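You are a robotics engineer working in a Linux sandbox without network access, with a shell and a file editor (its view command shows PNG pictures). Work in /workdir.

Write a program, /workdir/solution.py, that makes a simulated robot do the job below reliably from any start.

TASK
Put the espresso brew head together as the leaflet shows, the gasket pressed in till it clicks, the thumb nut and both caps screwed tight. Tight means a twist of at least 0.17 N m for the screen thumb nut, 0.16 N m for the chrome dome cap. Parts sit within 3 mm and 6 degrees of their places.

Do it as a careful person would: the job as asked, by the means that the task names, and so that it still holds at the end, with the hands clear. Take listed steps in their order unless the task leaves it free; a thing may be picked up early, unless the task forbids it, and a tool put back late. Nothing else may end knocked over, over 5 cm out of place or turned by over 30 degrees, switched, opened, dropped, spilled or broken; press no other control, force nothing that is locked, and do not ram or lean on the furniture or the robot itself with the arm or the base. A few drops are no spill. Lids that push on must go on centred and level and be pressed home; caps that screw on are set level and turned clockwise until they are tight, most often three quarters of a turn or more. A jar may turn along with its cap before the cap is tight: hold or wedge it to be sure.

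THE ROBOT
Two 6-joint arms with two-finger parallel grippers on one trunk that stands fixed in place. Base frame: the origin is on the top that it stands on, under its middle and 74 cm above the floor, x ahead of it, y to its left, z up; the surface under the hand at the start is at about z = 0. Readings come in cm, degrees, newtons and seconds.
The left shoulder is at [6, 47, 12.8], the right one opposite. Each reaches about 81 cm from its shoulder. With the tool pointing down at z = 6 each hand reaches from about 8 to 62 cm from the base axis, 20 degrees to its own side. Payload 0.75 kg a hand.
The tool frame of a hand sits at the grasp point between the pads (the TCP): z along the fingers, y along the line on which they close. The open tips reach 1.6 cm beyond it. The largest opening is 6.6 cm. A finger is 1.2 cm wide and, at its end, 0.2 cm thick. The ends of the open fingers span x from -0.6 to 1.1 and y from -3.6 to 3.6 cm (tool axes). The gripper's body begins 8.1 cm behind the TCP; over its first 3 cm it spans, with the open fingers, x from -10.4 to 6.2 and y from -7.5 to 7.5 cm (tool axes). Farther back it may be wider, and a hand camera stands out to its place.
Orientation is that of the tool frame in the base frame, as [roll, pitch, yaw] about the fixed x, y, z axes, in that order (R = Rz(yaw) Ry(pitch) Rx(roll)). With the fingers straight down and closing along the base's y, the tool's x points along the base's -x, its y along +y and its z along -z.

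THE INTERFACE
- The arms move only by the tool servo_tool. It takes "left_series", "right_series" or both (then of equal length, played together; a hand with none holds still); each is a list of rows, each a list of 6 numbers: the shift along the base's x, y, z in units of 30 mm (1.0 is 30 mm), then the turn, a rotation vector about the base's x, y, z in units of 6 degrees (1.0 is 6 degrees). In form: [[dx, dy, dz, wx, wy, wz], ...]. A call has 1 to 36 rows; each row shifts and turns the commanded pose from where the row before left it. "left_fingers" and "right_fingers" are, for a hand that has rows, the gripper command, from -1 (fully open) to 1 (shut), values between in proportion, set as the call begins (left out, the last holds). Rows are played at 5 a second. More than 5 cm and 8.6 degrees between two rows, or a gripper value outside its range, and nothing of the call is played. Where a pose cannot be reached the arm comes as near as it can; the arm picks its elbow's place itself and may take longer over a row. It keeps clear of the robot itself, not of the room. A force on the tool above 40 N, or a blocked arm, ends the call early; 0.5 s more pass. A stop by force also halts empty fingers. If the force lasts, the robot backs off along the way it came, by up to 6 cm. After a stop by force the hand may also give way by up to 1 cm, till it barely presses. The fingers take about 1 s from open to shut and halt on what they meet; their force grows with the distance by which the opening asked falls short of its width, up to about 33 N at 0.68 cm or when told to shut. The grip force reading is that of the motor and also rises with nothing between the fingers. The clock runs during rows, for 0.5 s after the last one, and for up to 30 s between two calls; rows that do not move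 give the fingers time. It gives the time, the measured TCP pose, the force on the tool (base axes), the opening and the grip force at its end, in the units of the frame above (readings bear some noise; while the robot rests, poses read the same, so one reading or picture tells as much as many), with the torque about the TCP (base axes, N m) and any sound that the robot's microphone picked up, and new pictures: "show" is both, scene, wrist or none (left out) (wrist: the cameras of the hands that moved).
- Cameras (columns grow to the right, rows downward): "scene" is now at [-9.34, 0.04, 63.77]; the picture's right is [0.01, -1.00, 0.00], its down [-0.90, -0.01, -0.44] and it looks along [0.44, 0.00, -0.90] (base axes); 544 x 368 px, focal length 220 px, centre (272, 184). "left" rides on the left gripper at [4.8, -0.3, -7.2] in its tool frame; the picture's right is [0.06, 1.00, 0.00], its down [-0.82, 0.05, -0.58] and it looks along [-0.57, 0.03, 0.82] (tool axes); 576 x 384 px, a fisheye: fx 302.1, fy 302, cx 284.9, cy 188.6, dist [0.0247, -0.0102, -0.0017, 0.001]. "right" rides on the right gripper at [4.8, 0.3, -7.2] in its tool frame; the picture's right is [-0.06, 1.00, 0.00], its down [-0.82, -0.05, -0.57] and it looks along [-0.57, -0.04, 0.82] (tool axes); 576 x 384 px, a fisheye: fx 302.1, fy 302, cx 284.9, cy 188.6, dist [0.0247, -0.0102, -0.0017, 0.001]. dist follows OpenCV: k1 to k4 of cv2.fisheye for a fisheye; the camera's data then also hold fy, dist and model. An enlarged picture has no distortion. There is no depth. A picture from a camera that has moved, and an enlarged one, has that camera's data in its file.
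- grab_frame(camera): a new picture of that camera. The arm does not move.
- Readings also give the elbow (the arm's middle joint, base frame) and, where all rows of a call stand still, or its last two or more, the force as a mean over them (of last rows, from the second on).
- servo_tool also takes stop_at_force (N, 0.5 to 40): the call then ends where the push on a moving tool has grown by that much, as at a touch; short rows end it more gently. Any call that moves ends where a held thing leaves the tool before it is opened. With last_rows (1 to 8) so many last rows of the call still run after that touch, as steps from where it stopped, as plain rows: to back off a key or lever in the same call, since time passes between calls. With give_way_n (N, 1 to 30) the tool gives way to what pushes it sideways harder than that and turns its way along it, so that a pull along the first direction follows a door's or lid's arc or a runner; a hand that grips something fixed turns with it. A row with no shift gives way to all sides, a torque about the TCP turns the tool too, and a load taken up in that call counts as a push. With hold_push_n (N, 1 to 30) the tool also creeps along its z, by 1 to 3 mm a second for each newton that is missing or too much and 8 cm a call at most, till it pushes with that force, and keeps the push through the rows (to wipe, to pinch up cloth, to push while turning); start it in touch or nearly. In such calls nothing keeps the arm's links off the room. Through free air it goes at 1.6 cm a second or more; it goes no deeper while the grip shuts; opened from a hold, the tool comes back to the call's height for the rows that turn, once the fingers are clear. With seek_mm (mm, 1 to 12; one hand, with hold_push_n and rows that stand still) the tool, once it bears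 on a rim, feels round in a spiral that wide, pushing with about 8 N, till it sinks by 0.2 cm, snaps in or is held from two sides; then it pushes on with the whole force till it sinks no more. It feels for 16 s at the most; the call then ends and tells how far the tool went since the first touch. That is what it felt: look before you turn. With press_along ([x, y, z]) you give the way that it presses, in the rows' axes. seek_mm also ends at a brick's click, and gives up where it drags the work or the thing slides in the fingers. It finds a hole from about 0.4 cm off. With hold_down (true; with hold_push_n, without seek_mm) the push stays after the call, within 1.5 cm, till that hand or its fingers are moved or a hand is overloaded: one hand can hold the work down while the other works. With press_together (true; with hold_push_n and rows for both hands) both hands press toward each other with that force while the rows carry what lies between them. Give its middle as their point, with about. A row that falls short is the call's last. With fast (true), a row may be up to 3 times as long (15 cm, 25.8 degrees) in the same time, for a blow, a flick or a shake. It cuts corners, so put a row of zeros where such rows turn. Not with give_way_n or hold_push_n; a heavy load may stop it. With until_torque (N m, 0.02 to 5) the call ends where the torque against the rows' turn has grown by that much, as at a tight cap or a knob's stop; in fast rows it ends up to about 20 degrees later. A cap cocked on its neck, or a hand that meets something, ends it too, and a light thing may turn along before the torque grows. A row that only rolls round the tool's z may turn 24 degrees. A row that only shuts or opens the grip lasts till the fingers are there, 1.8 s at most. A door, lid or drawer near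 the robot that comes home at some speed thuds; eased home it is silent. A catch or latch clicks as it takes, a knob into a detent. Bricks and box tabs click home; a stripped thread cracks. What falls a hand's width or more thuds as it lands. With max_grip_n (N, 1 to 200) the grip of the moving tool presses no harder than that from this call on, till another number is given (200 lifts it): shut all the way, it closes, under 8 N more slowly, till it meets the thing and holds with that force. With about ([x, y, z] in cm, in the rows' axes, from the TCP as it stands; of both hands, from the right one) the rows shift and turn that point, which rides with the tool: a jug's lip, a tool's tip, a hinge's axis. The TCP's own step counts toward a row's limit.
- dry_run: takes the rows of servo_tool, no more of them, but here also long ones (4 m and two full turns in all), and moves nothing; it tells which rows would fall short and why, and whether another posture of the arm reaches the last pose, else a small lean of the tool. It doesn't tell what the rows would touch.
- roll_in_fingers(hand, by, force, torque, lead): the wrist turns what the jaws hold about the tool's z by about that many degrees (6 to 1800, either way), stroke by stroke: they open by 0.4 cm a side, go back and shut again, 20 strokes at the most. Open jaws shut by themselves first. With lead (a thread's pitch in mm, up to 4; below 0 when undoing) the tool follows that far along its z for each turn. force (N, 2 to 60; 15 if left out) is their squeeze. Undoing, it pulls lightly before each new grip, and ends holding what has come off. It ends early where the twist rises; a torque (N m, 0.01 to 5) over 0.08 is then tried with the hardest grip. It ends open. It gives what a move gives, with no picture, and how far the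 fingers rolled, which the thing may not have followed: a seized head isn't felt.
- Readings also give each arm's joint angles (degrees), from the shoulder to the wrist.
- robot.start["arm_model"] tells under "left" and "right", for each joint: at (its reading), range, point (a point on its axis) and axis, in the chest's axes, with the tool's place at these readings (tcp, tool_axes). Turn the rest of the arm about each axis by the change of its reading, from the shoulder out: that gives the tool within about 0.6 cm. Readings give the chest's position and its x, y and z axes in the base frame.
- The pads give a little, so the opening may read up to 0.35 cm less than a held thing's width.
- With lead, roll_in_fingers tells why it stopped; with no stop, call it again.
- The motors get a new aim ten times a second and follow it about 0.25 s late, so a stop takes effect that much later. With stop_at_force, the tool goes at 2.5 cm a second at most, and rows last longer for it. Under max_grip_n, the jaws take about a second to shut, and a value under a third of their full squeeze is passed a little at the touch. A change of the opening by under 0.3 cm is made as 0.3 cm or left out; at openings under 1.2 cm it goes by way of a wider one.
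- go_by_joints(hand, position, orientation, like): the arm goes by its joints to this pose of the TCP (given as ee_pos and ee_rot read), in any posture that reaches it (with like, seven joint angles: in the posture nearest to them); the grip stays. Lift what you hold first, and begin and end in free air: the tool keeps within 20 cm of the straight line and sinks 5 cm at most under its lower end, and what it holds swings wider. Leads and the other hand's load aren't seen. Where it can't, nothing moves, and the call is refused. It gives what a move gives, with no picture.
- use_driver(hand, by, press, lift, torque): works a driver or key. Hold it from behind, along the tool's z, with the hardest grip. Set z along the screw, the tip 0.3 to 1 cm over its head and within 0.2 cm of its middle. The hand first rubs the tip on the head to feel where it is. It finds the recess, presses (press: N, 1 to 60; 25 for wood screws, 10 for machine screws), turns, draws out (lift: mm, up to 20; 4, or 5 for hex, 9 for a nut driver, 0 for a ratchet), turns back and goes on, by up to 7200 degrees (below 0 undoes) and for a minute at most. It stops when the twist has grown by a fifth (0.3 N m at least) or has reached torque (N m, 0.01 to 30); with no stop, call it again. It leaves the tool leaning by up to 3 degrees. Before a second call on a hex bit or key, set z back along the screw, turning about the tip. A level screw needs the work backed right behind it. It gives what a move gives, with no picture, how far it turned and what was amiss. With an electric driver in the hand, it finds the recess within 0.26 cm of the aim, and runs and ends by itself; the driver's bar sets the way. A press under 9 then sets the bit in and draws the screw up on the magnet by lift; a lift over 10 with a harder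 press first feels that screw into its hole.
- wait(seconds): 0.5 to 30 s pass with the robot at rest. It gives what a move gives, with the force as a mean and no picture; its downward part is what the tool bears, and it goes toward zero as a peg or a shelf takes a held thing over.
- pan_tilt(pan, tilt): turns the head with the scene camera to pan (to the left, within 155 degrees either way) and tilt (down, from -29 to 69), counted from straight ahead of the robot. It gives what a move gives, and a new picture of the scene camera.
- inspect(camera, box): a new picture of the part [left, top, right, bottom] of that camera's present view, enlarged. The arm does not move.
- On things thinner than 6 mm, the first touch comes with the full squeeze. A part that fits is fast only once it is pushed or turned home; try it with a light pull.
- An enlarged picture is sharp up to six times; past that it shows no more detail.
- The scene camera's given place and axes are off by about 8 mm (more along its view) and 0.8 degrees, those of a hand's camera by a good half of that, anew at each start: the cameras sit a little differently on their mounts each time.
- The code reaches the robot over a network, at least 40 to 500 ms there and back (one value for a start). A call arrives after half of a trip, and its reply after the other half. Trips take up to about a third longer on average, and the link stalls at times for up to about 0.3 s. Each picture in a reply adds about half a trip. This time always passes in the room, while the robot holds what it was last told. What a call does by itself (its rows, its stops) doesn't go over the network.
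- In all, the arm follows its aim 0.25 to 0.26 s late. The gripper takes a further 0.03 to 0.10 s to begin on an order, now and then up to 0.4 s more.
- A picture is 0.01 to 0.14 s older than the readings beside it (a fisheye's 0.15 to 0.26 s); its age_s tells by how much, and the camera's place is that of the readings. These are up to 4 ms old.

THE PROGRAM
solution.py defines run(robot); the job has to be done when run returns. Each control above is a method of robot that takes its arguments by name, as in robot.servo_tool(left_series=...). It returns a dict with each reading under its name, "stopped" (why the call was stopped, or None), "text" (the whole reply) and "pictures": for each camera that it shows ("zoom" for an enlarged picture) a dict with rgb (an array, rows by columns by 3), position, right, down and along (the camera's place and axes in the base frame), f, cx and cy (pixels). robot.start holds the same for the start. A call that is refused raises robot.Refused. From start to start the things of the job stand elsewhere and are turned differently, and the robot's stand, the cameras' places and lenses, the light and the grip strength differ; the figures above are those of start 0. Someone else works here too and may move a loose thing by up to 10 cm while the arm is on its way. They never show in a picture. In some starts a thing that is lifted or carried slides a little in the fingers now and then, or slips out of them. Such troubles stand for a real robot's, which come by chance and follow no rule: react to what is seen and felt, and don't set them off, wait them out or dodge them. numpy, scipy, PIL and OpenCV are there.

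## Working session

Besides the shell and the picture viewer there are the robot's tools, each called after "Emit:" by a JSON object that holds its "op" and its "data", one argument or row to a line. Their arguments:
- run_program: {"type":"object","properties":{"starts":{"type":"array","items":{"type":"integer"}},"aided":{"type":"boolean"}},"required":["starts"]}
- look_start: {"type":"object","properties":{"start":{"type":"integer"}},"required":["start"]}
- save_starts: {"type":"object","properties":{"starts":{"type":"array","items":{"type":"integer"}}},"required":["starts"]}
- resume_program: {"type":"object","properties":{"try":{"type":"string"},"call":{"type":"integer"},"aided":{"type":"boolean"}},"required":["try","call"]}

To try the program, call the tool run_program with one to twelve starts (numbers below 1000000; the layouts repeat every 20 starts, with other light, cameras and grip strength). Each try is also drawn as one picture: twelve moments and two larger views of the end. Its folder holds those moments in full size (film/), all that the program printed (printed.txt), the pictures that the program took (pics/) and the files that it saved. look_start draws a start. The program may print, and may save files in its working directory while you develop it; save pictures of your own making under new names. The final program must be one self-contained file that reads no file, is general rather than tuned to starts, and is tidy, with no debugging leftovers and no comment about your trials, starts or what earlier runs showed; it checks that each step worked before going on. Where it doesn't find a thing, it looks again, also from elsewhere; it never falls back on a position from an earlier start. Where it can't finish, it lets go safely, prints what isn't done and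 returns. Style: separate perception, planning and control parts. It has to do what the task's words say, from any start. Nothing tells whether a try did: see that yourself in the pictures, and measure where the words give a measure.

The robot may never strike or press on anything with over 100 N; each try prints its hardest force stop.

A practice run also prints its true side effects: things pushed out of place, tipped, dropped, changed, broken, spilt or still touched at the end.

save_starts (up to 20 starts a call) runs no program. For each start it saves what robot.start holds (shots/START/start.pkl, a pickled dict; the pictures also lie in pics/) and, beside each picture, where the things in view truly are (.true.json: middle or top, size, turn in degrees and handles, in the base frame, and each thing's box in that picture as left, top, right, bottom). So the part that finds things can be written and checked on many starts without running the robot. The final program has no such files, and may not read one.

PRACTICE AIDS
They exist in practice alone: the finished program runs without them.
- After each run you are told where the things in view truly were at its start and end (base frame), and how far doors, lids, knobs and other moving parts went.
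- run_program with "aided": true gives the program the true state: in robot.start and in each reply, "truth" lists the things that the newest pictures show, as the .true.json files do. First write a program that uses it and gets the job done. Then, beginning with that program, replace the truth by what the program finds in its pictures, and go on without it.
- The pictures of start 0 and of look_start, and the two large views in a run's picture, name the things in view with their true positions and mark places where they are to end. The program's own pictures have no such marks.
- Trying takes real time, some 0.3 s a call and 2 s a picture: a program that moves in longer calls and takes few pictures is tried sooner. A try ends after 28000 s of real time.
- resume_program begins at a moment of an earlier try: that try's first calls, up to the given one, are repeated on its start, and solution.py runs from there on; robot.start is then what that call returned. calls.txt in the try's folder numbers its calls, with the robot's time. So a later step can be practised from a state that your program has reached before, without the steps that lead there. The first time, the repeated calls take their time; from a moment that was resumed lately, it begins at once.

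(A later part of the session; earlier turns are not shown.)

```bash
cd /workdir; cat src/f_arm.py src/g_plan.py
```

```text
# ======================================================================================
# The arm model: reach, and the difference between the readings and where the hand truly is
# ======================================================================================

SHOULDERS = {"left": np.array([6.0, 47.0, 12.8]), "right": np.array([6.0, -47.0, 12.8])}
UPPER_ARM, FOREARM, HAND = 30.58, 30.0, 20.0


def skeleton(side, tool):
    """A point on each of the six joint axes, and the axes, for a pose of the tool."""
    shoulder, wrist = SHOULDERS[side], tool[:3, 3] - HAND * tool[:3, 2]
    span = norm(wrist - shoulder)
    across = unit(np.cross(UP, wrist - shoulder))
    cosine = (UPPER_ARM ** 2 + span ** 2 - FOREARM ** 2) / (2 * UPPER_ARM * span)
    rise = np.degrees(np.arccos(np.clip(cosine, -1, 1)))
    elbow = shoulder + UPPER_ARM * turn(-rise * across) @ unit(wrist - shoulder)
    forearm = unit(wrist - elbow)
    axes = [UP, across, across, forearm, unit(np.cross(forearm, tool[:3, 2])), tool[:3, 2]]
    return np.array([shoulder, shoulder, elbow, wrist, wrist, wrist]), np.array(axes)


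class ArmModel:
    """Offsets of the six joints, their sag under the arm's weight, and the camera's mount."""

    SPREAD = np.r_[[4.0] * 6, [0.8] * 4, [0.5] * 3]     # offsets, sags, the mount's turn

    def __init__(self, side, mount):
        self.side = side
        self.given_mount = mount
        self.tips_seen = inv(mount)[:3] @ [0, 0, TIP_Z, 1]
        self.errors = np.zeros(len(self.SPREAD))

    def mount(self, errors=None):
        """The camera in the tool's axes: turned as calibrated, placed as it sees the tips."""
        errors = self.errors if errors is None else errors
        rotation = turn(errors[10:]) @ self.given_mount[:3, :3]
        return pose(UP * TIP_Z - rotation @ self.tips_seen, rotation)

    def true_pose(self, reading, errors=None):
        errors = self.errors if errors is None else errors
        points, axes = skeleton(self.side, reading)
        masses = np.array([points[3], points[3], reading[:3, 3], reading[:3, 3]])
        levers = (np.cross(masses - points[1:5], -UP) * axes[1:5]).sum(1) / [50, 30, 20, 20]
        angles = errors[:6] + np.r_[0, errors[6:10] * levers, 0]
        result = reading
        for point, axis, angle in zip(points[::-1], axes[::-1], angles[::-1]):
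            result = pivot(point, axis * angle) @ result
        return result

    def reading_for(self, true):
        reading = true
        for _ in range(6):
            reading = stepped(reading, step_between(self.true_pose(reading), true))
        return reading

    def camera(self, reading, errors=None):
        return self.true_pose(reading, errors) @ self.mount(errors)


@dataclass
class Sighting:
    """The body as one hand's camera saw it."""
    model: ArmModel
    reading: np.ndarray
    fit: Fit


def calibrate(models, sightings, body):
    """Fits the arms' errors to all sightings of the body. Gives the body's pose."""
    count = len(ArmModel.SPREAD)
    floor = np.diag(np.square([0.04, 0.04, 0.04, 0.1, 0.1, 0.1]))
    weights = [np.linalg.cholesky(inv(inv(s.fit.information + 1e-3 * np.eye(6)) + floor)).T
               for s in sightings]

    def unpack(values):
        errors = dict(zip(models, values[3:].reshape(-1, count)))
        return pose((*values[:2], 0), turn(UP * values[2])), errors

    def misses(values):
        frame, errors = unpack(values)
        result = [errors[model] / ArmModel.SPREAD for model in models]
        for sighting, weight in zip(sightings, weights):
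            camera = sighting.model.camera(sighting.reading, errors[sighting.model])
            off = weight @ step_between(np.eye(4), inv(sighting.fit.frame) @ inv(camera) @ frame)
            result.append(off / (1 + off @ off / 30) ** 0.25)
        return np.concatenate(result)

    first = np.r_[body[:2, 3], heading(body[:3, 0]), np.ravel([model.errors for model in models])]
    body, errors = unpack(least_squares(misses, first, max_nfev=12, ftol=1e-3).x)
    for model in models:
        model.errors = errors[model]
    return body


# ======================================================================================
# Planning: what an arm reaches, what is in its way, and how to take and carry a part
# ======================================================================================

FULL_SPAN = 59.3        # shoulder to wrist, a little short of a straight arm
TRAVEL_HEIGHT = 17.0    # of the tool, with a held part well above the brew head


def stance_of(side, tool):
    """A pose about the shoulder: radius, bearing, height, twist, lean outward and sideways."""
    out = tool[:3, 3] - SHOULDERS[side]
    lean = turn_onto(-UP, tool[:3, 2])
    twist = wrap(heading(turn(-lean) @ tool[:3, 1]) - 90 - heading(out))
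    lean = turn(-UP * heading(out)) @ lean
    return np.array([norm(out[:2]), heading(out), tool[2, 3], twist, -lean[1], lean[0]])


def pose_of(side, stance):
    radius, bearing, height, twist, lean_out, lean_aside = stance
    position = flat(SHOULDERS[side]) + radius * towards(bearing) + height * UP
    return pose(position, turn(UP * bearing) @ turn([lean_aside, -lean_out, 0]) @ fingers_down(twist))


def overreach(model, tool):
    """By how much a pose is beyond the arm's stretch or its wrist's range; 0 or less is fine."""
    reading = model.reading_for(tool)
    points, axes = skeleton(model.side, reading)
    pitch = angle_between(axes[3], axes[5])
    return max(norm(points[3] - points[0]) - FULL_SPAN, (pitch - 121) / 3, (18 - pitch) / 3,
               (angle_between(axes[4], reading[:3, 1]) - 160) / 3,
               10 - norm((points[3] - points[0])[:2]))


def strain(model, tool):
    """The cost of working with an arm so straight that it neither feels nor yields lengthwise."""
    wrist = carry(model.reading_for(tool), -HAND * UP)
    return max(0.0, norm(wrist - SHOULDERS[model.side]) - 56)


def leaned_into_reach(model, tool, slack=0.0):
    """The pose with the least added outward lean that the arm can take."""
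    stance = stance_of(model.side, tool)
    for _ in range(25):
        if overreach(model, pose_of(model.side, stance)) <= slack:
            break
        stance[4] += 2
    return pose_of(model.side, stance)


def solid(xs, ys, zs, spacing=3.0):
    """Points all through a box."""
    return box_corners(*(np.linspace(*ends, int(np.ptp(ends) / spacing) + 2) for ends in (xs, ys, zs)))


HAND_POINTS = np.concatenate([solid((-10.4, 0), (-3, 3), (-8.1, -11)),
                              solid((-3, 3), (-7.5, 7.5), (-8.1, -14)),
                              solid((3, 6.4), (-2, 2), (-6.2, -12)),
                              solid((-3, 3), (-3, 3), (-14, -23))])


def finger_points(gap):
    return np.concatenate([finger_corners(half, length)
                           for half in (-gap / 2, gap / 2) for length in (1, 2, 3, 4, 6)])


def outside_box(points, low, high):
    beyond = np.maximum(np.subtract(low, points), points - np.asarray(high))
    return norm(np.maximum(beyond, 0), axis=-1) + np.minimum(beyond.max(-1), 0)


def outside_post(points, centre, radius, height):
    radial = norm(points[:, :2] - centre[:2], axis=1)
    return outside_box(np.c_[radial, points[:, 2]], (-99, -99), (radius, height))


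def distance_map(mask):
    """For each cell of the table, how far it is outside a marked area (negative inside)."""
    mask = mask.astype(np.uint8)
    return cv2.distanceTransform(1 - mask, cv2.DIST_L2, 5) - cv2.distanceTransform(mask, cv2.DIST_L2, 5)


def look_up(layer, x, y):
    column = np.clip(np.round(x - Table.XS[0]), 0, len(Table.XS) - 1).astype(int)
    row = np.clip(np.round(y - Table.YS[0]), 0, len(Table.YS) - 1).astype(int)
    return layer[row, column]


class Room:
    """The things that a hand has to keep clear of, but for a part at apart_from."""

    CELLS = np.stack(np.meshgrid(Table.XS, Table.YS, [0]), -1)[:, :, 0]

    def __init__(self, table, body, fitted, apart_from=None):
        self.body, self.fitted = body, fitted
        self.parts = [(group[0].place, group[0].kind.shape) for group in table.clusters()
                      if apart_from is None or norm(flat(group[0].place - apart_from)) > 2.5]
        self.to_clutter = distance_map(~table.bare)
        # Whatever large hides the far side of the table counts as the leaflet.
        hidden = ~table.bare & (self.CELLS[..., 0] > 38)
        if body is not None:
            hidden &= outside_box(carry(inv(body), self.CELLS), -BOARD, BOARD) > 2
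        large = cv2.morphologyEx(hidden.astype(np.uint8), cv2.MORPH_OPEN, np.ones((7, 7)))
        self.to_leaflet = distance_map(large)

    def to_brew_head(self, points):
        local = carry(inv(self.body), points)
        return np.min([*(outside_box(local, *box) for box in BODY_BOXES),
                       *(outside_post(local, *post) for post in body_posts(self.fitted))])

    def clearance(self, points, closely=False):
        """The least distance from these points to anything that stands on the table.

        Unless told to reckon closely, it takes the brew head for one block.
        """
        x, y, z = points.T
        gaps = [np.maximum(look_up(self.to_leaflet, x - 0.25 * z, y) - 1, z - 28),
                outside_post(points, np.zeros(2), 5.5, 9), np.hypot(x + 0.12 * z, y) - 3]
        for shoulder in SHOULDERS.values():
            gaps += [outside_post(points, shoulder, 11, 2), outside_post(points, shoulder, 7.5, 18)]
        gaps += [outside_post(points, place, shape.radius, shape.height) for place, shape in self.parts]
        if self.body is not None:
            local = carry(inv(self.body), points)
            gaps.append(outside_box(local, -BOARD, (*BOARD[:2], BOARD_TOP)))
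            gaps.append(self.to_brew_head(points) if closely else outside_box(local, *HEAD_BLOCK))
        return min(np.min(gap) for gap in gaps)

    def headroom(self, points):
        """The clearance, also from the table and from anything low and unknown on it."""
        x, y, z = points.T
        over_clutter = np.maximum(look_up(self.to_clutter, x, y) - 0.5, z - 2.0)
        return min(self.clearance(points), z.min(), over_clutter.min())


def between_stances(side, first, last):
    count = int(np.ceil(np.max(np.abs(last - first) / [3, 3.5, 3, 7, 5, 5])))
    return [pose_of(side, stance) for stance in np.linspace(first, last, count + 1)[1:]]


def sweep(side, start, end):
    """Poses from one to another that keep within the wrist's range."""
    return between_stances(side, stance_of(side, start), stance_of(side, end))


def routes(model, room, start, end):
    """Ways from one pose to another round the shoulder, drawn in more or less; the best first."""
    first, last = stance_of(model.side, start), stance_of(model.side, end)
    points = np.concatenate([HAND_POINTS, finger_points(OPEN), [UP * 5]])
    options = []
    for limit in (99, 46, 38, 30):
        inner = [np.r_[np.clip(stance[0], 20, limit), stance[1:]] for stance in (first, last)]
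        corners = [first, *inner, last]
        poses = [tool for a, b in zip(corners, corners[1:]) for tool in between_stances(model.side, a, b)]
        clearance = room.clearance(np.concatenate([carry(tool, points) for tool in [start, *poses]]))
        options.append((min(clearance, 3.0) + 0.01 * limit, poses))
    for _, poses in sorted(options, key=lambda option: -option[0]):
        yield [leaned_into_reach(model, tool) for tool in poses[:-1]] + [end]


def viewpoint(model, eye, target, roll=0.0):
    """The tool pose that has the camera at eye, with the target just ahead of the fingers."""
    sight = target - eye
    rotation = fingers_down(heading(sight), angle_between(sight, -UP) - 14) @ turn(UP * roll)
    return pose(eye - rotation @ model.mount()[:3, 3], rotation)


def lookouts_round(model, room, place):
    """Poses from which the camera sees the table all round a place."""
    bearing = heading(place - SHOULDERS[model.side])
    tools = [pose(flat(place) - 4 * towards(bearing + twist) + UP * 23, fingers_down(bearing + twist))
             for twist in (0, 100, -100)]
    return [tool for tool in (leaned_into_reach(model, tool) for tool in tools) if is_free(model, room, [tool])]


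def close_lookouts(model, room, point):
    """Up to three poses for close looks at a point from different sides, past the brew head."""
    bearing, options = heading(point - SHOULDERS[model.side]), []
    for twist in (0, 100, -100, 50, -50, 150, -150):
        for height in (8, 11, 14):
            tool = pose(point + UP * height - 1.5 * towards(bearing + twist), fingers_down(bearing + twist))
            tool = leaned_into_reach(model, tool)
            if is_free(model, room, [tool]) and room.clearance(carry(tool, finger_points(OPEN))) > 1:
                sight = np.linspace(point, (tool @ model.mount())[:3, 3], 20)[2:]
                options.append((room.to_brew_head(sight) < 0.5, tool))
                break
    return [tool for _, tool in sorted(options, key=lambda option: option[0])[:3]]


# Leans of the fingers, tried in turn where an arm has to reach far out or close in.
LEANS = (0, 3, 6, -8, 9, 12, -14, 16, 20, -20, 25, -26, -32)
RELAY_COST = 5.0
TIPS = np.array([0.25, 0.0, TIP_Z])     # the middle between the fingertips, in tool axes


def held_as_planned(kind, lean):
    """The pose in the tool's axes of a part that stood upright when it was gripped at this lean."""
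    rotation = fingers_down(0, lean).T
    return pose([*kind.axis, TIP_Z] - rotation @ UP * (kind.shape.height - kind.depth), rotation)


def holding(held, foot, yaw, up=UP):
    """The tool pose that has a held part stand at foot, with the camera facing yaw."""
    return pose(foot, turn(turn_onto(UP, up)) @ turn(UP * yaw)) @ inv(held)


def opening_for(kind):
    return min(OPEN, kind.width + 1.8)


def is_free(model, room, tools, spare=0.0):
    """Whether the arm reaches all of these poses, with some to spare, and has room for its hand."""
    if any(overreach(model, tool) > -spare for tool in tools):
        return False
    return room.headroom(np.concatenate([carry(tool, HAND_POINTS) for tool in tools])) > 0.5


def plan_on_table(model, room, kind, place, held):
    """The facings at which a part can be taken from the table or put there, as (cost, yaw)."""
    bearing = heading(place - SHOULDERS[model.side])
    options = []
    for twist in range(-150, 151, 15):
        tool = holding(held, place, bearing + twist)
        fingers = room.clearance(carry(tool, finger_points(opening_for(kind))))
        if fingers > 0 and is_free(model, room, [tool, raised(tool, kind.depth + 1)]):
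            hand = room.headroom(carry(tool, HAND_POINTS))
            beside = place + np.outer([-1, 1], towards(bearing + twist + 90)) * (kind.shape.radius + 2)
            clutter = look_up(room.to_clutter, *beside[:, :2].T).min()
            cost = 3 * max(0, 1.5 - fingers) + max(0, 3 - hand) + 0.5 * max(0, 1.5 - clutter)
            options.append((cost + abs(twist) / 90, bearing + twist))
    return sorted(options)


def plan_on_body(model, room, step, held, spare=0.0):
    """The facings at which a held part can be brought to its place on the body, as (cost, yaw)."""
    low, high = (carry(room.body, step.foot(z)) for z in (step.seat, step.entry + 0.8))
    bearing = heading(low - SHOULDERS[model.side])
    options = []
    for twist in range(-120, 121, 15):
        tools = [holding(held, foot, bearing + twist) for foot in (low, high)]
        if is_free(model, room, tools, spare):
            hand = room.clearance(carry(tools[0], HAND_POINTS))
            cost = abs(twist) / 90 + max(0, 3 - hand) + 0.5 * strain(model, tools[0])
            options.append((cost, bearing + twist))
    return sorted(options)


def plan_stroke(model, room, kind, foot):
    """The cost, the grip and the facing of the start of a long clockwise stroke."""
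    bearing = heading(foot - SHOULDERS[model.side])
    yaws = bearing + np.arange(140, -141, -7)
    best = (np.inf, None, None)
    for lean in (lean for lean in LEANS if abs(lean) / 6 + 1 < best[0]):
        held = held_as_planned(kind, lean)
        free = [is_free(model, room, [holding(held, foot + UP * 0.6, yaw)], spare=1.0) for yaw in yaws]
        runs = np.split(yaws, np.flatnonzero(np.diff(free)) + 1)[0 if free[0] else 1::2]
        longest = max(runs, key=len, default=())
        if len(longest) > 10:
            cost = abs(lean) / 6 + 50 / len(longest) + strain(model, holding(held, foot, longest[0])) / 2
            best = min(best, (cost, held, longest[0]), key=lambda plan: plan[0])
    return best


def about_axis(held, angle):
    """The motion, in the tool's axes, that turns a held part clockwise about its axis."""
    return pivot(held[:3, 3], -angle * held[:3, 2])


def free_turn(model, room, tool, held):
    """By how much a held part can be turned clockwise in one stroke."""
    angle = 0
    while angle < 273 and is_free(model, room, [tool @ about_axis(held, angle + 7)], spare=0.3):
        angle += 7
    return angle


def plan_press(model, room, point, twist):
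    """The pose with the least lean that has the fingertips at a point; or None."""
    for lean in LEANS:
        rotation = fingers_down(heading(point - SHOULDERS[model.side]) + twist, lean)
        tool = pose(point - rotation @ TIPS, rotation)
        if is_free(model, room, [tool, raised(tool, 1)]):
            return tool
    return None


@dataclass
class Grip:
    """How an arm is to take a part from the table."""
    cost: float
    model: ArmModel
    kind: Kind
    place: np.ndarray
    yaw: float
    lean: float
    fitter: ArmModel = None     # the arm that it has to be put down for, if it cannot be fitted so

    def tool(self, place=None):
        place = self.place if place is None else place
        return holding(held_as_planned(self.kind, self.lean), place, self.yaw)


def plan_grips(model, room, kind, place, leans):
    """The grips of a part on the table, the better ones first. leans gives the cost of each."""
    for lean, extra in leans.items():
        for cost, yaw in plan_on_table(model, room, kind, place, held_as_planned(kind, lean))[:3]:
            yield Grip(cost + extra + abs(lean) / 5, model, kind, place, yaw, lean)


def fitting_leans(model, room, step):
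    """The leans at which an arm can do a step, each with its cost."""
    leans = {}
    for lean in (lean for lean in LEANS if abs(lean) <= 20):
        plans = plan_on_body(model, room, step, held_as_planned(step.kind, lean), spare=0.7)
        if plans:
            leans[lean] = plans[0][0] + abs(lean) / (2 if step.pitch else 5)
    return leans


def plan_step(models, room, step, place):
    """The grips that a step can begin with, the better ones first."""
    leans = {model: fitting_leans(model, room, step) for model in models}
    fitter = min(models, key=lambda model: min(leans[model].values(), default=np.inf))
    if not leans[fitter]:
        return ()
    relay = dict.fromkeys(LEANS, RELAY_COST + min(leans[fitter].values()))
    direct = [plan_grips(model, room, step.kind, place, leans[model]) for model in models]
    relayed = [(replace(grip, fitter=fitter) for grip in plan_grips(model, room, step.kind, place, relay))
               for model in models]
    return best_first(direct + relayed)


def best_first(plans):
    return heapq.merge(*plans, key=lambda plan: plan.cost)


def free_places(room, models, near):
    """Bare places on the table that these arms reach with ease, the handiest first."""
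    cells = Room.CELLS[::2, ::2].reshape(-1, 3)
    space = np.minimum(look_up(room.to_clutter, *cells[:, :2].T), outside_box(carry(inv(room.body), cells), -BOARD, BOARD))
    for place, shape in room.parts:
        space = np.minimum(space, norm(cells - place, axis=1) - shape.radius)
    radii = np.array([norm(flat(cells - SHOULDERS[model.side]), axis=1) for model in models])
    cost = (np.maximum(8 - space, 0) + 0.5 * np.maximum(radii.max(0) - 50, 0)
            + np.maximum(25 - radii.min(0), 0) + np.maximum(16 - norm(cells, axis=1), 0)
            + 0.05 * norm(cells - near, axis=1))
    usable = (space > 3.5) & (radii.max(0) < 58) & (radii.min(0) > 20) & (cells[:, 0] > 4)
    return [cells[k] for k in np.argsort(cost) if usable[k]]


# How a part can rest on the table. One grip turns it by a quarter turn at most.
UPRIGHT, LYING, UPSIDE_DOWN = range(3)


def posture_of(frame):
    return int(round(angle_between(frame[:3, 2], UP) / 90))


def resting(shape, held, posture):
    """The frame, in the tool's axes, in which a held part is upright once it rests in a posture."""
    if posture != LYING:
        return held if posture == UPRIGHT else turned_over(shape, held)
    up = unit(np.cross(held[:3, 2], np.cross([1e-3, 0, -1], held[:3, 2])))
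    return pose(middle_of(shape, held) - up * shape.radius, turn(turn_onto(-UP, up)) @ fingers_down(0).T)


def ground_clearance(rest, width):
    """How far the hand is off the table as it puts a part down; below 0 if the fingers touch."""
    hand, fingers = (carry(inv(rest), points)[:, 2].min() for points in (HAND_POINTS, finger_points(width)))
    return hand if fingers > 0.05 else -1.0


@dataclass
class Rescue:
    """How an arm is to take a part that has gone astray, and the posture to put it down in."""
    cost: float
    model: ArmModel
    kind: Kind
    frame: np.ndarray   # the part's pose
    held: np.ndarray
    width: float
    posture: int

    def tool(self, frame=None, back=0.0):
        return (self.frame if frame is None else frame) @ inv(self.held) @ pose(-UP * back)


def odd_grips(kind, frame):
    """Ways to grip a part in any pose, across its axis or from end to end.

    Each is (cost, the part's pose with y along the grip where it can be, the tool's pose, width).
    """
    shape, axis = kind.shape, frame[:3, 2]
    middle, level = middle_of(shape, frame), unit(np.cross(UP + [1e-4, 0, 0], axis))
    beyond = (shape.height / 2 - 0.6 * kind.depth) * (1 if axis[2] > -0.5 else -1)
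    width = 2 * max(r for r, low, top in shape.drums if low <= shape.height / 2 + beyond <= top)
    spins = range(0, 360, 20) if abs(axis[2]) > 0.9 else (0, 180, 20, 160, -20, -160)
    closings = [(turn(spin * axis) @ level, width) for spin in spins]
    closings += [(sign * axis, shape.height) for sign in (1, -1) if abs(axis[2]) < 0.6]
    for closing, width in closings:
        across = abs(closing @ axis) < 0.5
        for lean in range(-48, 57, 4) if across else (0, 12, -12, 24):
            along = turn(-lean * closing) @ unit(closing * closing[2] - UP)
            rotation = np.c_[np.cross(closing, along), closing, along]
            tips = middle + (beyond * axis + 0.3 * along if across else min(0.3, 1.3 - shape.radius) * along)
            part = pose(frame[:3, 3], np.c_[np.cross(closing, axis), closing, axis]) if across else frame
            cost = abs(lean) / 40 + 5 * abs(closing[2]) + 3 * (not across)
            yield cost, part, pose(tips - rotation @ TIPS, rotation), width


def plan_rescues(models, room, kind, frame):
    """The ways to bring a part that has gone astray nearer to upright, the better ones first."""
    shape, plans = kind.shape, []
    frames = [frame, turned_over(shape, frame)] if kind.reversible else [frame]
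    for cost, part, tool, width in (grip for each in frames for grip in odd_grips(kind, each)):
        held, opened = inv(tool) @ part, finger_points(min(OPEN, width + 1.4))
        grounds = [ground_clearance(resting(shape, held, posture), width) for posture in range(3)]
        posture = next((posture for posture in range(3) if grounds[posture] > 0.6), None)
        if posture is None or carry(tool, opened)[:, 2].min() < 0.05:
            continue
        way = [tool, tool @ pose(-2 * UP), raised(tool @ pose(-2 * UP), 3)]
        able = [model for model in models if is_free(model, room, way, spare=0.5)]
        fingers = room.clearance(np.concatenate([carry(each, opened) for each in way]), True) if able else -1
        if fingers > 0:
            hand = min(grounds[posture], room.headroom(carry(tool, HAND_POINTS)))
            clutter = look_up(room.to_clutter, *carry(tool, opened[opened[:, 2] > 0.5])[:, :2].T).min()
            cost += 8 * posture + 3 * max(0, 0.8 - fingers) + 2 * max(0, 2 - hand) + np.clip(1 - clutter, 0, 2)
            plans += [Rescue(cost + strain(model, tool), model, kind, part, held, width, posture) for model in able]
    return sorted(plans, key=lambda plan: plan.cost)
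```

```bash
cd /workdir; cat src/h_control.py; cat devrun.py; cat x3.py; cat build.py ed.py dev_solution.py
```

```text
# ======================================================================================
# Control: one arm with its gripper and camera
# ======================================================================================


WIDE_BOX = [90, 0, 480, 190]
ROW_UNITS = np.array([3, 3, 3, 6, 6, 6])


class Trouble(Exception):
    """The job cannot go on."""


class Setback(Exception):
    """Something went wrong that another attempt may put right."""


class Lost(Setback):
    """A part has gone astray from the pose in which it was last known."""

    def __init__(self, kind, frame):
        super().__init__(f"the {kind.name} has gone astray")
        self.kind, self.frame = kind, frame


class Link:
    """The robot and its latest readings."""

    def __init__(self, robot):
        self.robot = robot
        self.readings = robot.start
        self.sounds = []

    def call(self, name, **arguments):
        reply = getattr(self.robot, name)(**arguments)
        if "left_ee_pos" in reply:
            self.readings = reply
        if reply.get("heard"):
            self.sounds.append(str(reply["heard"]))
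        return reply


def camera_pose(picture):
    axes = np.array([picture["right"], picture["down"], picture["along"]]).T
    return pose(picture["position"], Rotation.from_matrix(axes).as_matrix())


@dataclass
class Load:
    kind: Kind
    pose: np.ndarray    # in the tool's axes
    gap: float          # of the fingers as they took it
    posture: int = UPRIGHT      # in which it can be put down

    @property
    def rest(self):
        return resting(self.kind.shape, self.pose, self.posture)


class Hand:
    """Takes and gives true poses; the arm model turns them into and from the robot's readings."""

    def __init__(self, link, side):
        self.link, self.side = link, side
        self.command = self.reading
        self.load = None
        picture = link.readings["pictures"][side]
        self.lens = picture["f"], np.array([picture["cx"], picture["cy"]])
        self.model = ArmModel(side, inv(self.reading) @ camera_pose(picture))

    def read(self, name):
        return self.link.readings[f"{self.side}_{name}"]

    @property
    def reading(self):
        rotation = Rotation.from_euler("xyz", self.read("ee_rot"), degrees=True).as_matrix()
        return pose(self.read("ee_pos"), rotation)

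    @property
    def tool(self):
        return self.model.true_pose(self.reading)

    @property
    def camera(self):
        return self.model.camera(self.reading)

    @property
    def gap(self):
        return self.read("finger_gap")

    @property
    def push(self):
        """How hard the tool bears down, the joints' friction included."""
        return self.link.readings.get(f"{self.side}_mean force", self.read("contact_force"))[2]

    @property
    def twist(self):
        """The torque with which the wrist turns clockwise, its friction included."""
        return -np.dot(self.read("torque"), self.reading[:3, 2])

    def play(self, commands, pace=3.5, rest=1, **options):
        """Leads the commanded pose through these poses. Gives the last reply."""
        rows = []
        for command in commands:
            step = step_between(self.command, command)
            count = int(max(norm(step[:3]) / pace, norm(step[3:]) / 8)) + 1
            rows += [list(step / count / ROW_UNITS)] * count
            self.command = command
        rows += [[0.0] * 6] * rest
        for first in range(0, len(rows), 36):
            reply = self.link.call("servo_tool", **{f"{self.side}_series": rows[first:first + 36]}, **options)
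            if reply["stopped"] or "out of reach" in reply["text"]:
                self.command = self.reading
                break
        if self.load is not None and self.gap < 0.6 * self.load.gap:
            load, self.load = self.load, None
            raise Lost(load.kind, self.tool @ load.pose)
        return reply

    def would_clear(self, poses):
        """Whether the robot would let the arm through these poses, clear of its own body."""
        poses = poses[::-(len(poses) // 36 + 1)][::-1]
        commands = [self.command] + [self.model.reading_for(tool) for tool in poses]
        rows = [list(step_between(a, b) / ROW_UNITS) for a, b in zip(commands, commands[1:])]
        return "would meet" not in self.link.call("dry_run", **{f"{self.side}_series": rows})["text"]

    def follow(self, poses, **options):
        return self.play([self.model.reading_for(tool) for tool in poses], **options)

    def miss(self, goal):
        """The step that is still to go to a true pose."""
        return step_between(self.tool, goal)

    def nudge(self, step, **options):
        return self.play([stepped(self.command, step)], **options)

    def settle(self, goal, across, along):
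        """Corrects the command till the tool is at the goal, within these distances if it can."""
        for _ in range(7):
            miss = self.miss(goal)
            if norm(miss[:2]) < across and abs(miss[2]) < along and norm(miss[3:]) < 1.5:
                return
            self.nudge(miss * [0.9, 0.9, 0.9, 0.4, 0.4, 0.4], pace=1.0)
        if norm(self.miss(goal)[:3]) > 0.4 + along:
            raise Setback("the arm does not get there")

    def approach(self, goal, across, along):
        """Goes to a pose near by with the present trail behind the command allowed for, and settles."""
        self.nudge(self.miss(goal) * [1, 1, 0.85, 1, 1, 1], pace=1.5)
        self.settle(goal, across, along)

    def step_down(self, goal, height):
        """One step down that also steers toward the vertical through a pose."""
        return self.nudge(np.r_[0.6 * self.miss(goal)[:2], -height, 0, 0, 0], rest=3)

    def lower(self, goal, force=4.0):
        """Steps down to a pose, or till something bears the tool. Gives the height that is left."""
        self.step_down(goal, 0.1)
        free = self.push
        for _ in range(25):
            if self.miss(goal)[2] > -0.05:
                break
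            self.step_down(goal, 0.35)
            if self.push - free > force:
                self.nudge(np.r_[UP * 0.2, 0, 0, 0])
                break
        return -self.miss(goal)[2]

    def rise(self, height):
        top = self.tool[2, 3] + height
        for _ in range(3):
            goal = raised(self.model.true_pose(self.command), top + 0.1 - self.tool[2, 3])
            self.follow([leaned_into_reach(self.model, goal, 1.0)], pace=1.5, rest=2)
            if self.tool[2, 3] > top - 0.6:
                break

    def seek(self):
        """Feels round for a hole under the load and pushes the load into it."""
        self.play([], rest=2, hold_push_n=4, seek_mm=3)
        self.command = self.reading

    def stroke(self, held, angle, torque, **options):
        """Turns a gripped part clockwise, yielding sideways. Gives how far, and if it resisted."""
        start, first = self.command, self.reading
        count = int(np.ceil(angle / 7.9))
        reply = self.play([start @ about_axis(held, angle * k / count) for k in range(1, count + 1)],
                          until_torque=torque, give_way_n=2, **options)
        self.command = self.reading
        turned = -np.dot(turn_of(first[:3, :3].T @ self.reading[:3, :3]), held[:3, 2])
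        return (turned + 45) % 360 - 45, bool(reply["stopped"])

    def tighten(self, held, angle, torque):
        """Turns a gripped part on by small steps, toward a torque. Gives the most that it held."""
        start, twists, most = (self.tool @ held)[:3, 3], [0.0], 0.0
        for count in range(min(16, int(angle / 3))):
            self.play([self.command @ about_axis(held, 3.0)], rest=3)
            twists.append(self.twist)
            slipping = norm(flat((self.tool @ held)[:3, 3] - start)) > 0.3
            # A single reading counts for less than two in a row.
            most = max(most, min(twists[-2:]), twists[-1] - 0.06)
            if most > torque or slipping or (count > 4 and max(twists) < 0.4 * torque):
                break
        return most

    def holds(self, kind):
        return -0.33 < self.gap - kind.width < 0.25

    def let_go(self, rise=4.0):
        self.load = None
        self.set_gap(self.gap + 1.9)
        self.rise(rise)

    def set_gap(self, gap, force=200):
        order = float(np.clip(1 - 2 * gap / OPEN, -1, 1))
        return self.play([], rest=3, max_grip_n=force, **{f"{self.side}_fingers": order})

    def look(self, point=None, radius=None, masked=True):
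        """A wide picture, or an enlarged one of this radius round a point."""
        box = WIDE_BOX
        if point is not None:
            seen = carry(inv(self.camera), point)
            focal, centre = self.lens
            middle = centre + focal * unit(seen[:2]) * np.radians(angle_between(seen, UP))
            half = np.clip(focal * np.arctan(radius / norm(seen)), 45, 190)
            middle = np.clip(middle, 10, [566, 374])
            box = [int(value) for value in np.clip([middle - half, middle + half], 0, [576, 384]).ravel()]
        view = View(self.link.call("inspect", camera=self.side, box=box)["pictures"]["zoom"])
        return self.without_fingers(view) if masked else view

    def without_load(self, view):
        shape, held = self.load.kind.shape, self.load.pose
        rims = np.concatenate([round_edge(shape.radius, z)[::4, 0] for z in (0, shape.height)])
        view.cover(carry(inv(self.model.mount()) @ held, rims), margin=0.1)
        return view

    def without_fingers(self, view):
        for half in (-self.gap / 2, self.gap / 2):
            view.cover(carry(inv(self.model.mount()), finger_corners(half)), margin=0.06)
        return view
"""dev helpers used from solution.py during practice"""
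import pickle,time,sys,traceback,numpy as np,functools,io,os
import sol
from sol import *
np.set_printoptions(precision=2,suppress=True,linewidth=220)
cv2.setNumThreads(1)
USUAL=('time_s','left_ee','right_ee','left_contact','right_contact','left_mean','right_mean','left_torque','right_torque','left_finger_gap','right_finger_gap','left_gripper','right_gripper','left_joint angles','right_joint angles','left_elbow','right_elbow','chest','left joints allow','right joints allow','head pan','truth')
class Logged:
    def __init__(s,robot,base=0): s._r=robot; s.start=robot.start; s.Refused=robot.Refused; s.log=[]; s.state=robot.start; s.tag=''; s.base=base; s.truth={}
    def __getattr__(s,name):
        f=getattr(s._r,name)
        def call(**k):
            r=f(**k)
            if 'left_ee_pos' in r: s.state=r
            fr=sys._getframe(2); st=[]
            while fr and len(st)<8:
                if fr.f_code.co_filename.endswith('sol.py'): st.append(fr.f_code.co_name)
                fr=fr.f_back
            if name=='inspect':
                os.makedirs('own',exist_ok=True); cv2.imwrite('own/%03d.png'%(s.n+1),r['pictures']['zoom']['rgb'][...,::-1],[cv2.IMWRITE_PNG_COMPRESSION,1])
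            slim=dict(r,pictures={c:{a:b for a,b in p.items() if a!='rgb'} for c,p in (r.get('pictures') or {}).items()})
            s.log.append(dict(n=s.n+1,name=name,tag=s.tag+' '+'<'.join(st),args=k,reply=slim,state={a:b for a,b in s.state.items() if a not in('pictures','truth','text')}))
            if name=='dry_run':
                if 'in reach' not in r['text'] and 0: print('   dry',s.n,'<'.join(st[:5]),r['text'][:130].split('short:')[-1])
            elif name!='inspect':
                odd=[x for x in r['text'].split('\n') if not x.startswith(USUAL) and 'torque grew' not in x]
                if odd: print('   !! call',s.n,'<'.join(st[:4]),odd)
            return r
        return call
    @property
    def n(s): return s.base+len(s.log)
    def save(s): pickle.dump(s.log,open('log.pkl','wb'))
    def true(s,kind,near):
        key={'brass diffuser':'diffuser','shower screen':'shower','group gasket':'gasket','thumb nut':'nut','valve pin':'pin','valve spring':'spring','jet filter':'filter','dome cap':'cap','body':'body'}[getattr(kind,'name',kind)]
        for l in s.log[::-1][:3]:
            c=[t for t in l['reply'].get('truth',[]) if key in t['name']]
            if c:
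                t=min(c,key=lambda t:norm(np.array(t['centre'][:2])-near[:2])); return f"T{t['centre'][:2]} z{t['foot_top_z']} tilt{t['tilt']}"+(f" yaw{t['yaw']}" if key=='body' else '')
        return ''
class P(pickle.Pickler):
    def persistent_id(s,o):
        if isinstance(o,Kind): return ('k',o.name)
        if isinstance(o,Shape):
            for k in KINDS:
                if k.shape is o: return ('s',k.name)
        if isinstance(o,Logged): return ('r','')
class U(pickle.Unpickler):
    robot=None
    def persistent_load(s,p):
        if p[0]=='r': return s.robot
        k=[k for k in KINDS if k.name==p[1]][0]; return k if p[0]=='k' else k.shape
def checkpoint(shop,name):
    r=shop.link.robot; rd=shop.link.readings; shop.link.readings={a:b for a,b in rd.items() if a!='pictures'}
    P(open(f'ck_{name}.pkl','wb')).dump((shop,r.n)); shop.link.readings=rd
    print('== CK',name,'call',r.n,'t',rd['time_s'],'cpu %.0f'%time.process_time())
def restore(robot,path):
    u=U(open(path,'rb')); u.robot=robot; shop,n=u.load()
    if robot is not None:
        robot.base=n
        if 'left_ee_pos' in robot.start: shop.link.readings=robot.start
    return shop
last={}
def wrap_(owner,name,after,before=None):
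    f=getattr(owner,name)
    @functools.wraps(f)
    def g(*a,**k):
        if before: before(*a,**k)
        try: out=f(*a,**k)
        except Setback as e:
            if after: after('SETBACK',*a,**k)
            raise
        if after: after(out,*a,**k)
        return out
    setattr(owner,name,g)
def instrument(r):
    def m(): return '%.2f'%last['fit'].matches[0] if last.get('fit') else '-'
    for n in('fit_part','fit_load'): wrap_(sol,n,lambda out,*a,**k:last.update(fit=out))
    fits=[]
    wrap_(sol,'fit_body',lambda out,*a,**k:fits.append(out))
    wrap_(sol,'refind_body',lambda out,*a,**k:last.update(body=max(fits[-3:],key=lambda f:sum(f.matches))))
    W,A,H=Workshop,Assembler,Hand
    wrap_(W,'see_part',lambda o,w,h,kind,place,reach:print('  %d part'%r.n,m(),o,r.true(kind,place)))
    def ld(o,w,h,fresh=False):
        if h.load is None: print('  %d load LOST gap'%r.n,h.gap); return
        p=h.load.pose; print('  %d load'%r.n,m(),'gap',h.gap,'top',carry(p,UP*h.load.kind.shape.height),'axis',np.degrees(p[:2,2]).round(1),'foot',(h.tool@p)[:3,3],r.true(h.load.kind,h.tool[:3,3]))
    wrap_(W,'see_load',ld)
    def bd(o,w,h):
        f=last['body']; b=o[0] if isinstance(o,tuple) else o
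        print('  %d body'%r.n,*(('NONE',np.round(f.matches,2),[int(c) for c in f.counts]) if b is None else (np.round(f.matches,2),[int(c) for c in f.counts],b[:3,3],'yaw %.1f'%heading(b[:3,0]),'tilt %.1f'%angle_between(b[:3,2],UP))),r.true('body',w.body[:3,3]))
    wrap_(W,'see_body',bd)
    wrap_(W,'see_on_body',lambda o,w,h,kind,body,foot,*a:print('  %d onbody'%r.n,m(),None if o is None else carry(inv(body),o[:3,3])-foot,'at %.2f'%foot[2],'' if o is None else 'tilt %.1f'%angle_between(o[:3,2],body[:3,2]),r.true(kind,carry(body,foot))))
    wrap_(W,'search',None,lambda w,kind,near:print('  %d SEARCH'%r.n,kind.name,near))
    wrap_(A,'take',None,lambda a,h,g:print(' %d take'%r.n,h.side,g.kind.name,g.place,'RELAY' if g.fitter else '','twist %.0f lean %d cost %.1f'%(wrap(g.yaw-heading(g.place-SHOULDERS[h.side])),g.lean,g.cost)))
    wrap_(A,'put_down',lambda o,a,h,*x:print(' %d PUT DOWN'%r.n,h.side,h.tool[:3,3]))
    wrap_(H,'lower',lambda o,h,goal,*a,**k:print('  %d lowered left %.2f'%(r.n,o),'miss',h.miss(goal)[:2],'push %.1f'%h.push))
    wrap_(H,'stroke',lambda o,h,held,angle,t,**k:print('  %d stroke %d/%d'%(r.n,o[0],angle),h.side,o[1],'twist %.2f'%h.twist,'F',h.read('contact_force'),'gap',h.gap))
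    def tg(o,h,held,angle,t):
        tw=[]
        for l in r.log[::-1]:
            if 'play<tighten' not in l['tag']: break
            tw.append(l['reply'][h.side+'_torque'][2])
        print('  %d tighten %.2f'%(r.n,o),'target %.2f'%t,tw[::-1],'gap',h.gap)
    wrap_(H,'tighten',tg)
    wrap_(H,'seek',lambda o,h:print('  %d SEEK'%r.n,(h.tool@h.load.pose)[:3,3]))
    def pr(o,a,h,step):
        print('  %d pressed'%r.n,[(l['reply'].get(h.side+'_mean force'),l['reply']['heard']) for l in r.log if l['reply'].get('heard') and 'press' in l['tag']])
    wrap_(A,'press',pr)
    def start(a,step): r.tag=str(STEPS.index(step)); checkpoint(a.shop,r.tag); print('STEP',r.tag,step.text)
    wrap_(A,'do',None,start)
def main(robot,resume=None,step=0,stop=99):
    r=Logged(robot); instrument(r)
    try:
        if resume is None and stop==99: return sol.run(r)
        if resume is None: shop=Workshop(r); shop.survey()
        else: shop=restore(r,f'/workdir/runs/{resume}/ck_{step}.pkl')
        a=Assembler(shop)
        for s in STEPS[step:stop]: a.do(s)
        shop.park(); print('dev done')
    except Exception:
        print('CRASH',traceback.format_exc())
    finally:
        r.save(); print(' '*2600+'\n'+'calls',r.n,'pics',sum(l['name']=='inspect' for l in r.log),'cpu %.0f'%time.process_time())
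"""drop experiment: collects pictures of dropped parts"""
import devrun,sol,pickle,traceback
from sol import *
KEY={'brass diffuser':'diffuser','shower screen':'shower','group gasket':'gasket','thumb nut':'nut','valve pin':'pin','valve spring':'spring','jet filter':'filter','dome cap':'cap'}
def main(robot):
    r=devrun.Logged(robot); devrun.instrument(r)
    rng=np.random.default_rng(int(abs(robot.start['left_ee_pos'][0]*1000)))
    out=[]
    try:
        shop=Workshop(r); shop.survey(); a=Assembler(shop)
        for step in STEPS:
          try:
            kind=step.kind
            before=[t for t in r.grab_frame(camera='scene').get('truth',[]) if KEY[kind.name] in t['name']]
            grips=best_first(plan_grips(m,shop.room(p),kind,p,dict.fromkeys(LEANS,0)) for p in shop.places(kind) for m in shop.models)
            grip=next(filter(a.is_promising,grips),None)
            if grip is None: continue
            hand=shop.hand_of(grip.model); a.take(hand,grip); shop.loose.remove(kind)
            goal=leaned_into_reach(hand.model,holding(hand.load.pose,carry(shop.body,step.foot(10.6)),heading(shop.body[:3,3]-SHOULDERS[hand.side])))
            way=shop.way_to(hand,goal); k=max(1,int(len(way)*rng.uniform(0.0,0.8)))
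            hand.follow(way[:k],rest=0); hand.load=None
            hand.follow(way[k:k+4],rest=3,**{hand.side+'_fingers':-1.0}); at=hand.tool[:3,3]
            r.wait(seconds=3)
            T=[]
            n0=r.n
            for tool in lookouts_round(hand.model,shop.room(),at):
                shop.travel(hand,tool); hand.look(); T+=[t for t in r.log[-1]['reply'].get('truth',[]) if KEY[kind.name] in t['name']]
            T+=[t for t in r.grab_frame(camera='scene').get('truth',[]) if KEY[kind.name] in t['name']]
            T=[t for t in T if all(norm(np.array(t['centre'])-b['centre'])>0.5 for b in before)]
            if not T: print('DROP',kind.name,at,'unseen'); continue
            t=T[-1]; c=np.array(t['centre']); loc=carry(inv(shop.body),c)
            print('DROP',kind.name,at,'went %.0f'%norm(flat(c-at)),t['centre'],'tilt',t['tilt'],'yaw',t['yaw'],t['size'],t['foot_top_z'],'body',loc[:2].round(1))
            h=min(shop.hands,key=lambda h:abs(norm(flat(c-SHOULDERS[h.side]))-38)); bearing=heading(c-SHOULDERS[h.side]); views=[]
            for tw,z in((0,8),(100,8),(-100,12)):
                tool=leaned_into_reach(h.model,pose(flat(c)+UP*(z+c[2])-1.5*towards(bearing+tw),fingers_down(bearing+tw)))
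                if not is_free(h.model,shop.room(),[tool]) or not shop.can_work_at(h,tool): continue
                shop.travel(h,tool); h.set_gap(OPEN); h.look(c,4.5); views.append((r.n,h.side,h.camera,h.model.mount()))
            out.append(dict(kind=kind.name,truth=t,views=views,wide=n0,at=at,body=shop.body))
            shop.table.spots.append(Spot(kind,flat(c),1.0,25.0))
          except (Setback,robot.Refused) as e: print('skip',e); a.empty_hands()
        devrun.checkpoint(shop,'end')
    except Exception: print('CRASH',traceback.format_exc())
    r.save(); pickle.dump(out,open('drops.pkl','wb')); print(' '*2600)
import glob,sys
def build(out='/workdir/sol.py',extra=''):
    s=''.join(open(f).read() for f in sorted(glob.glob('/workdir/src/[a-z]_*.py')))
    open(out,'w').write(s+extra)
if __name__=='__main__': build()
def sub(f,a,b):
    f=[x for x in __import__('glob').glob('/workdir/src/*.py') if x.split('/')[-1].startswith(f+'_')][0] if len(f)==1 else f
    s=open(f).read(); assert s.count(a)==1,(f,a,s.count(a)); open(f,'w').write(s.replace(a,b))
def between(f,a,b,new):
    f=[x for x in __import__('glob').glob('/workdir/src/*.py') if x.split('/')[-1].startswith(f+'_')][0] if len(f)==1 else f
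    s=open(f).read(); assert s.count(a)==1,(f,a,s.count(a)); i=s.index(a); j=s.index(b,i) if b else len(s); open(f,'w').write(s[:i]+new+s[j:])
import sys; sys.path.insert(0,'/workdir')
import devrun
def run(robot): devrun.main(robot)
```

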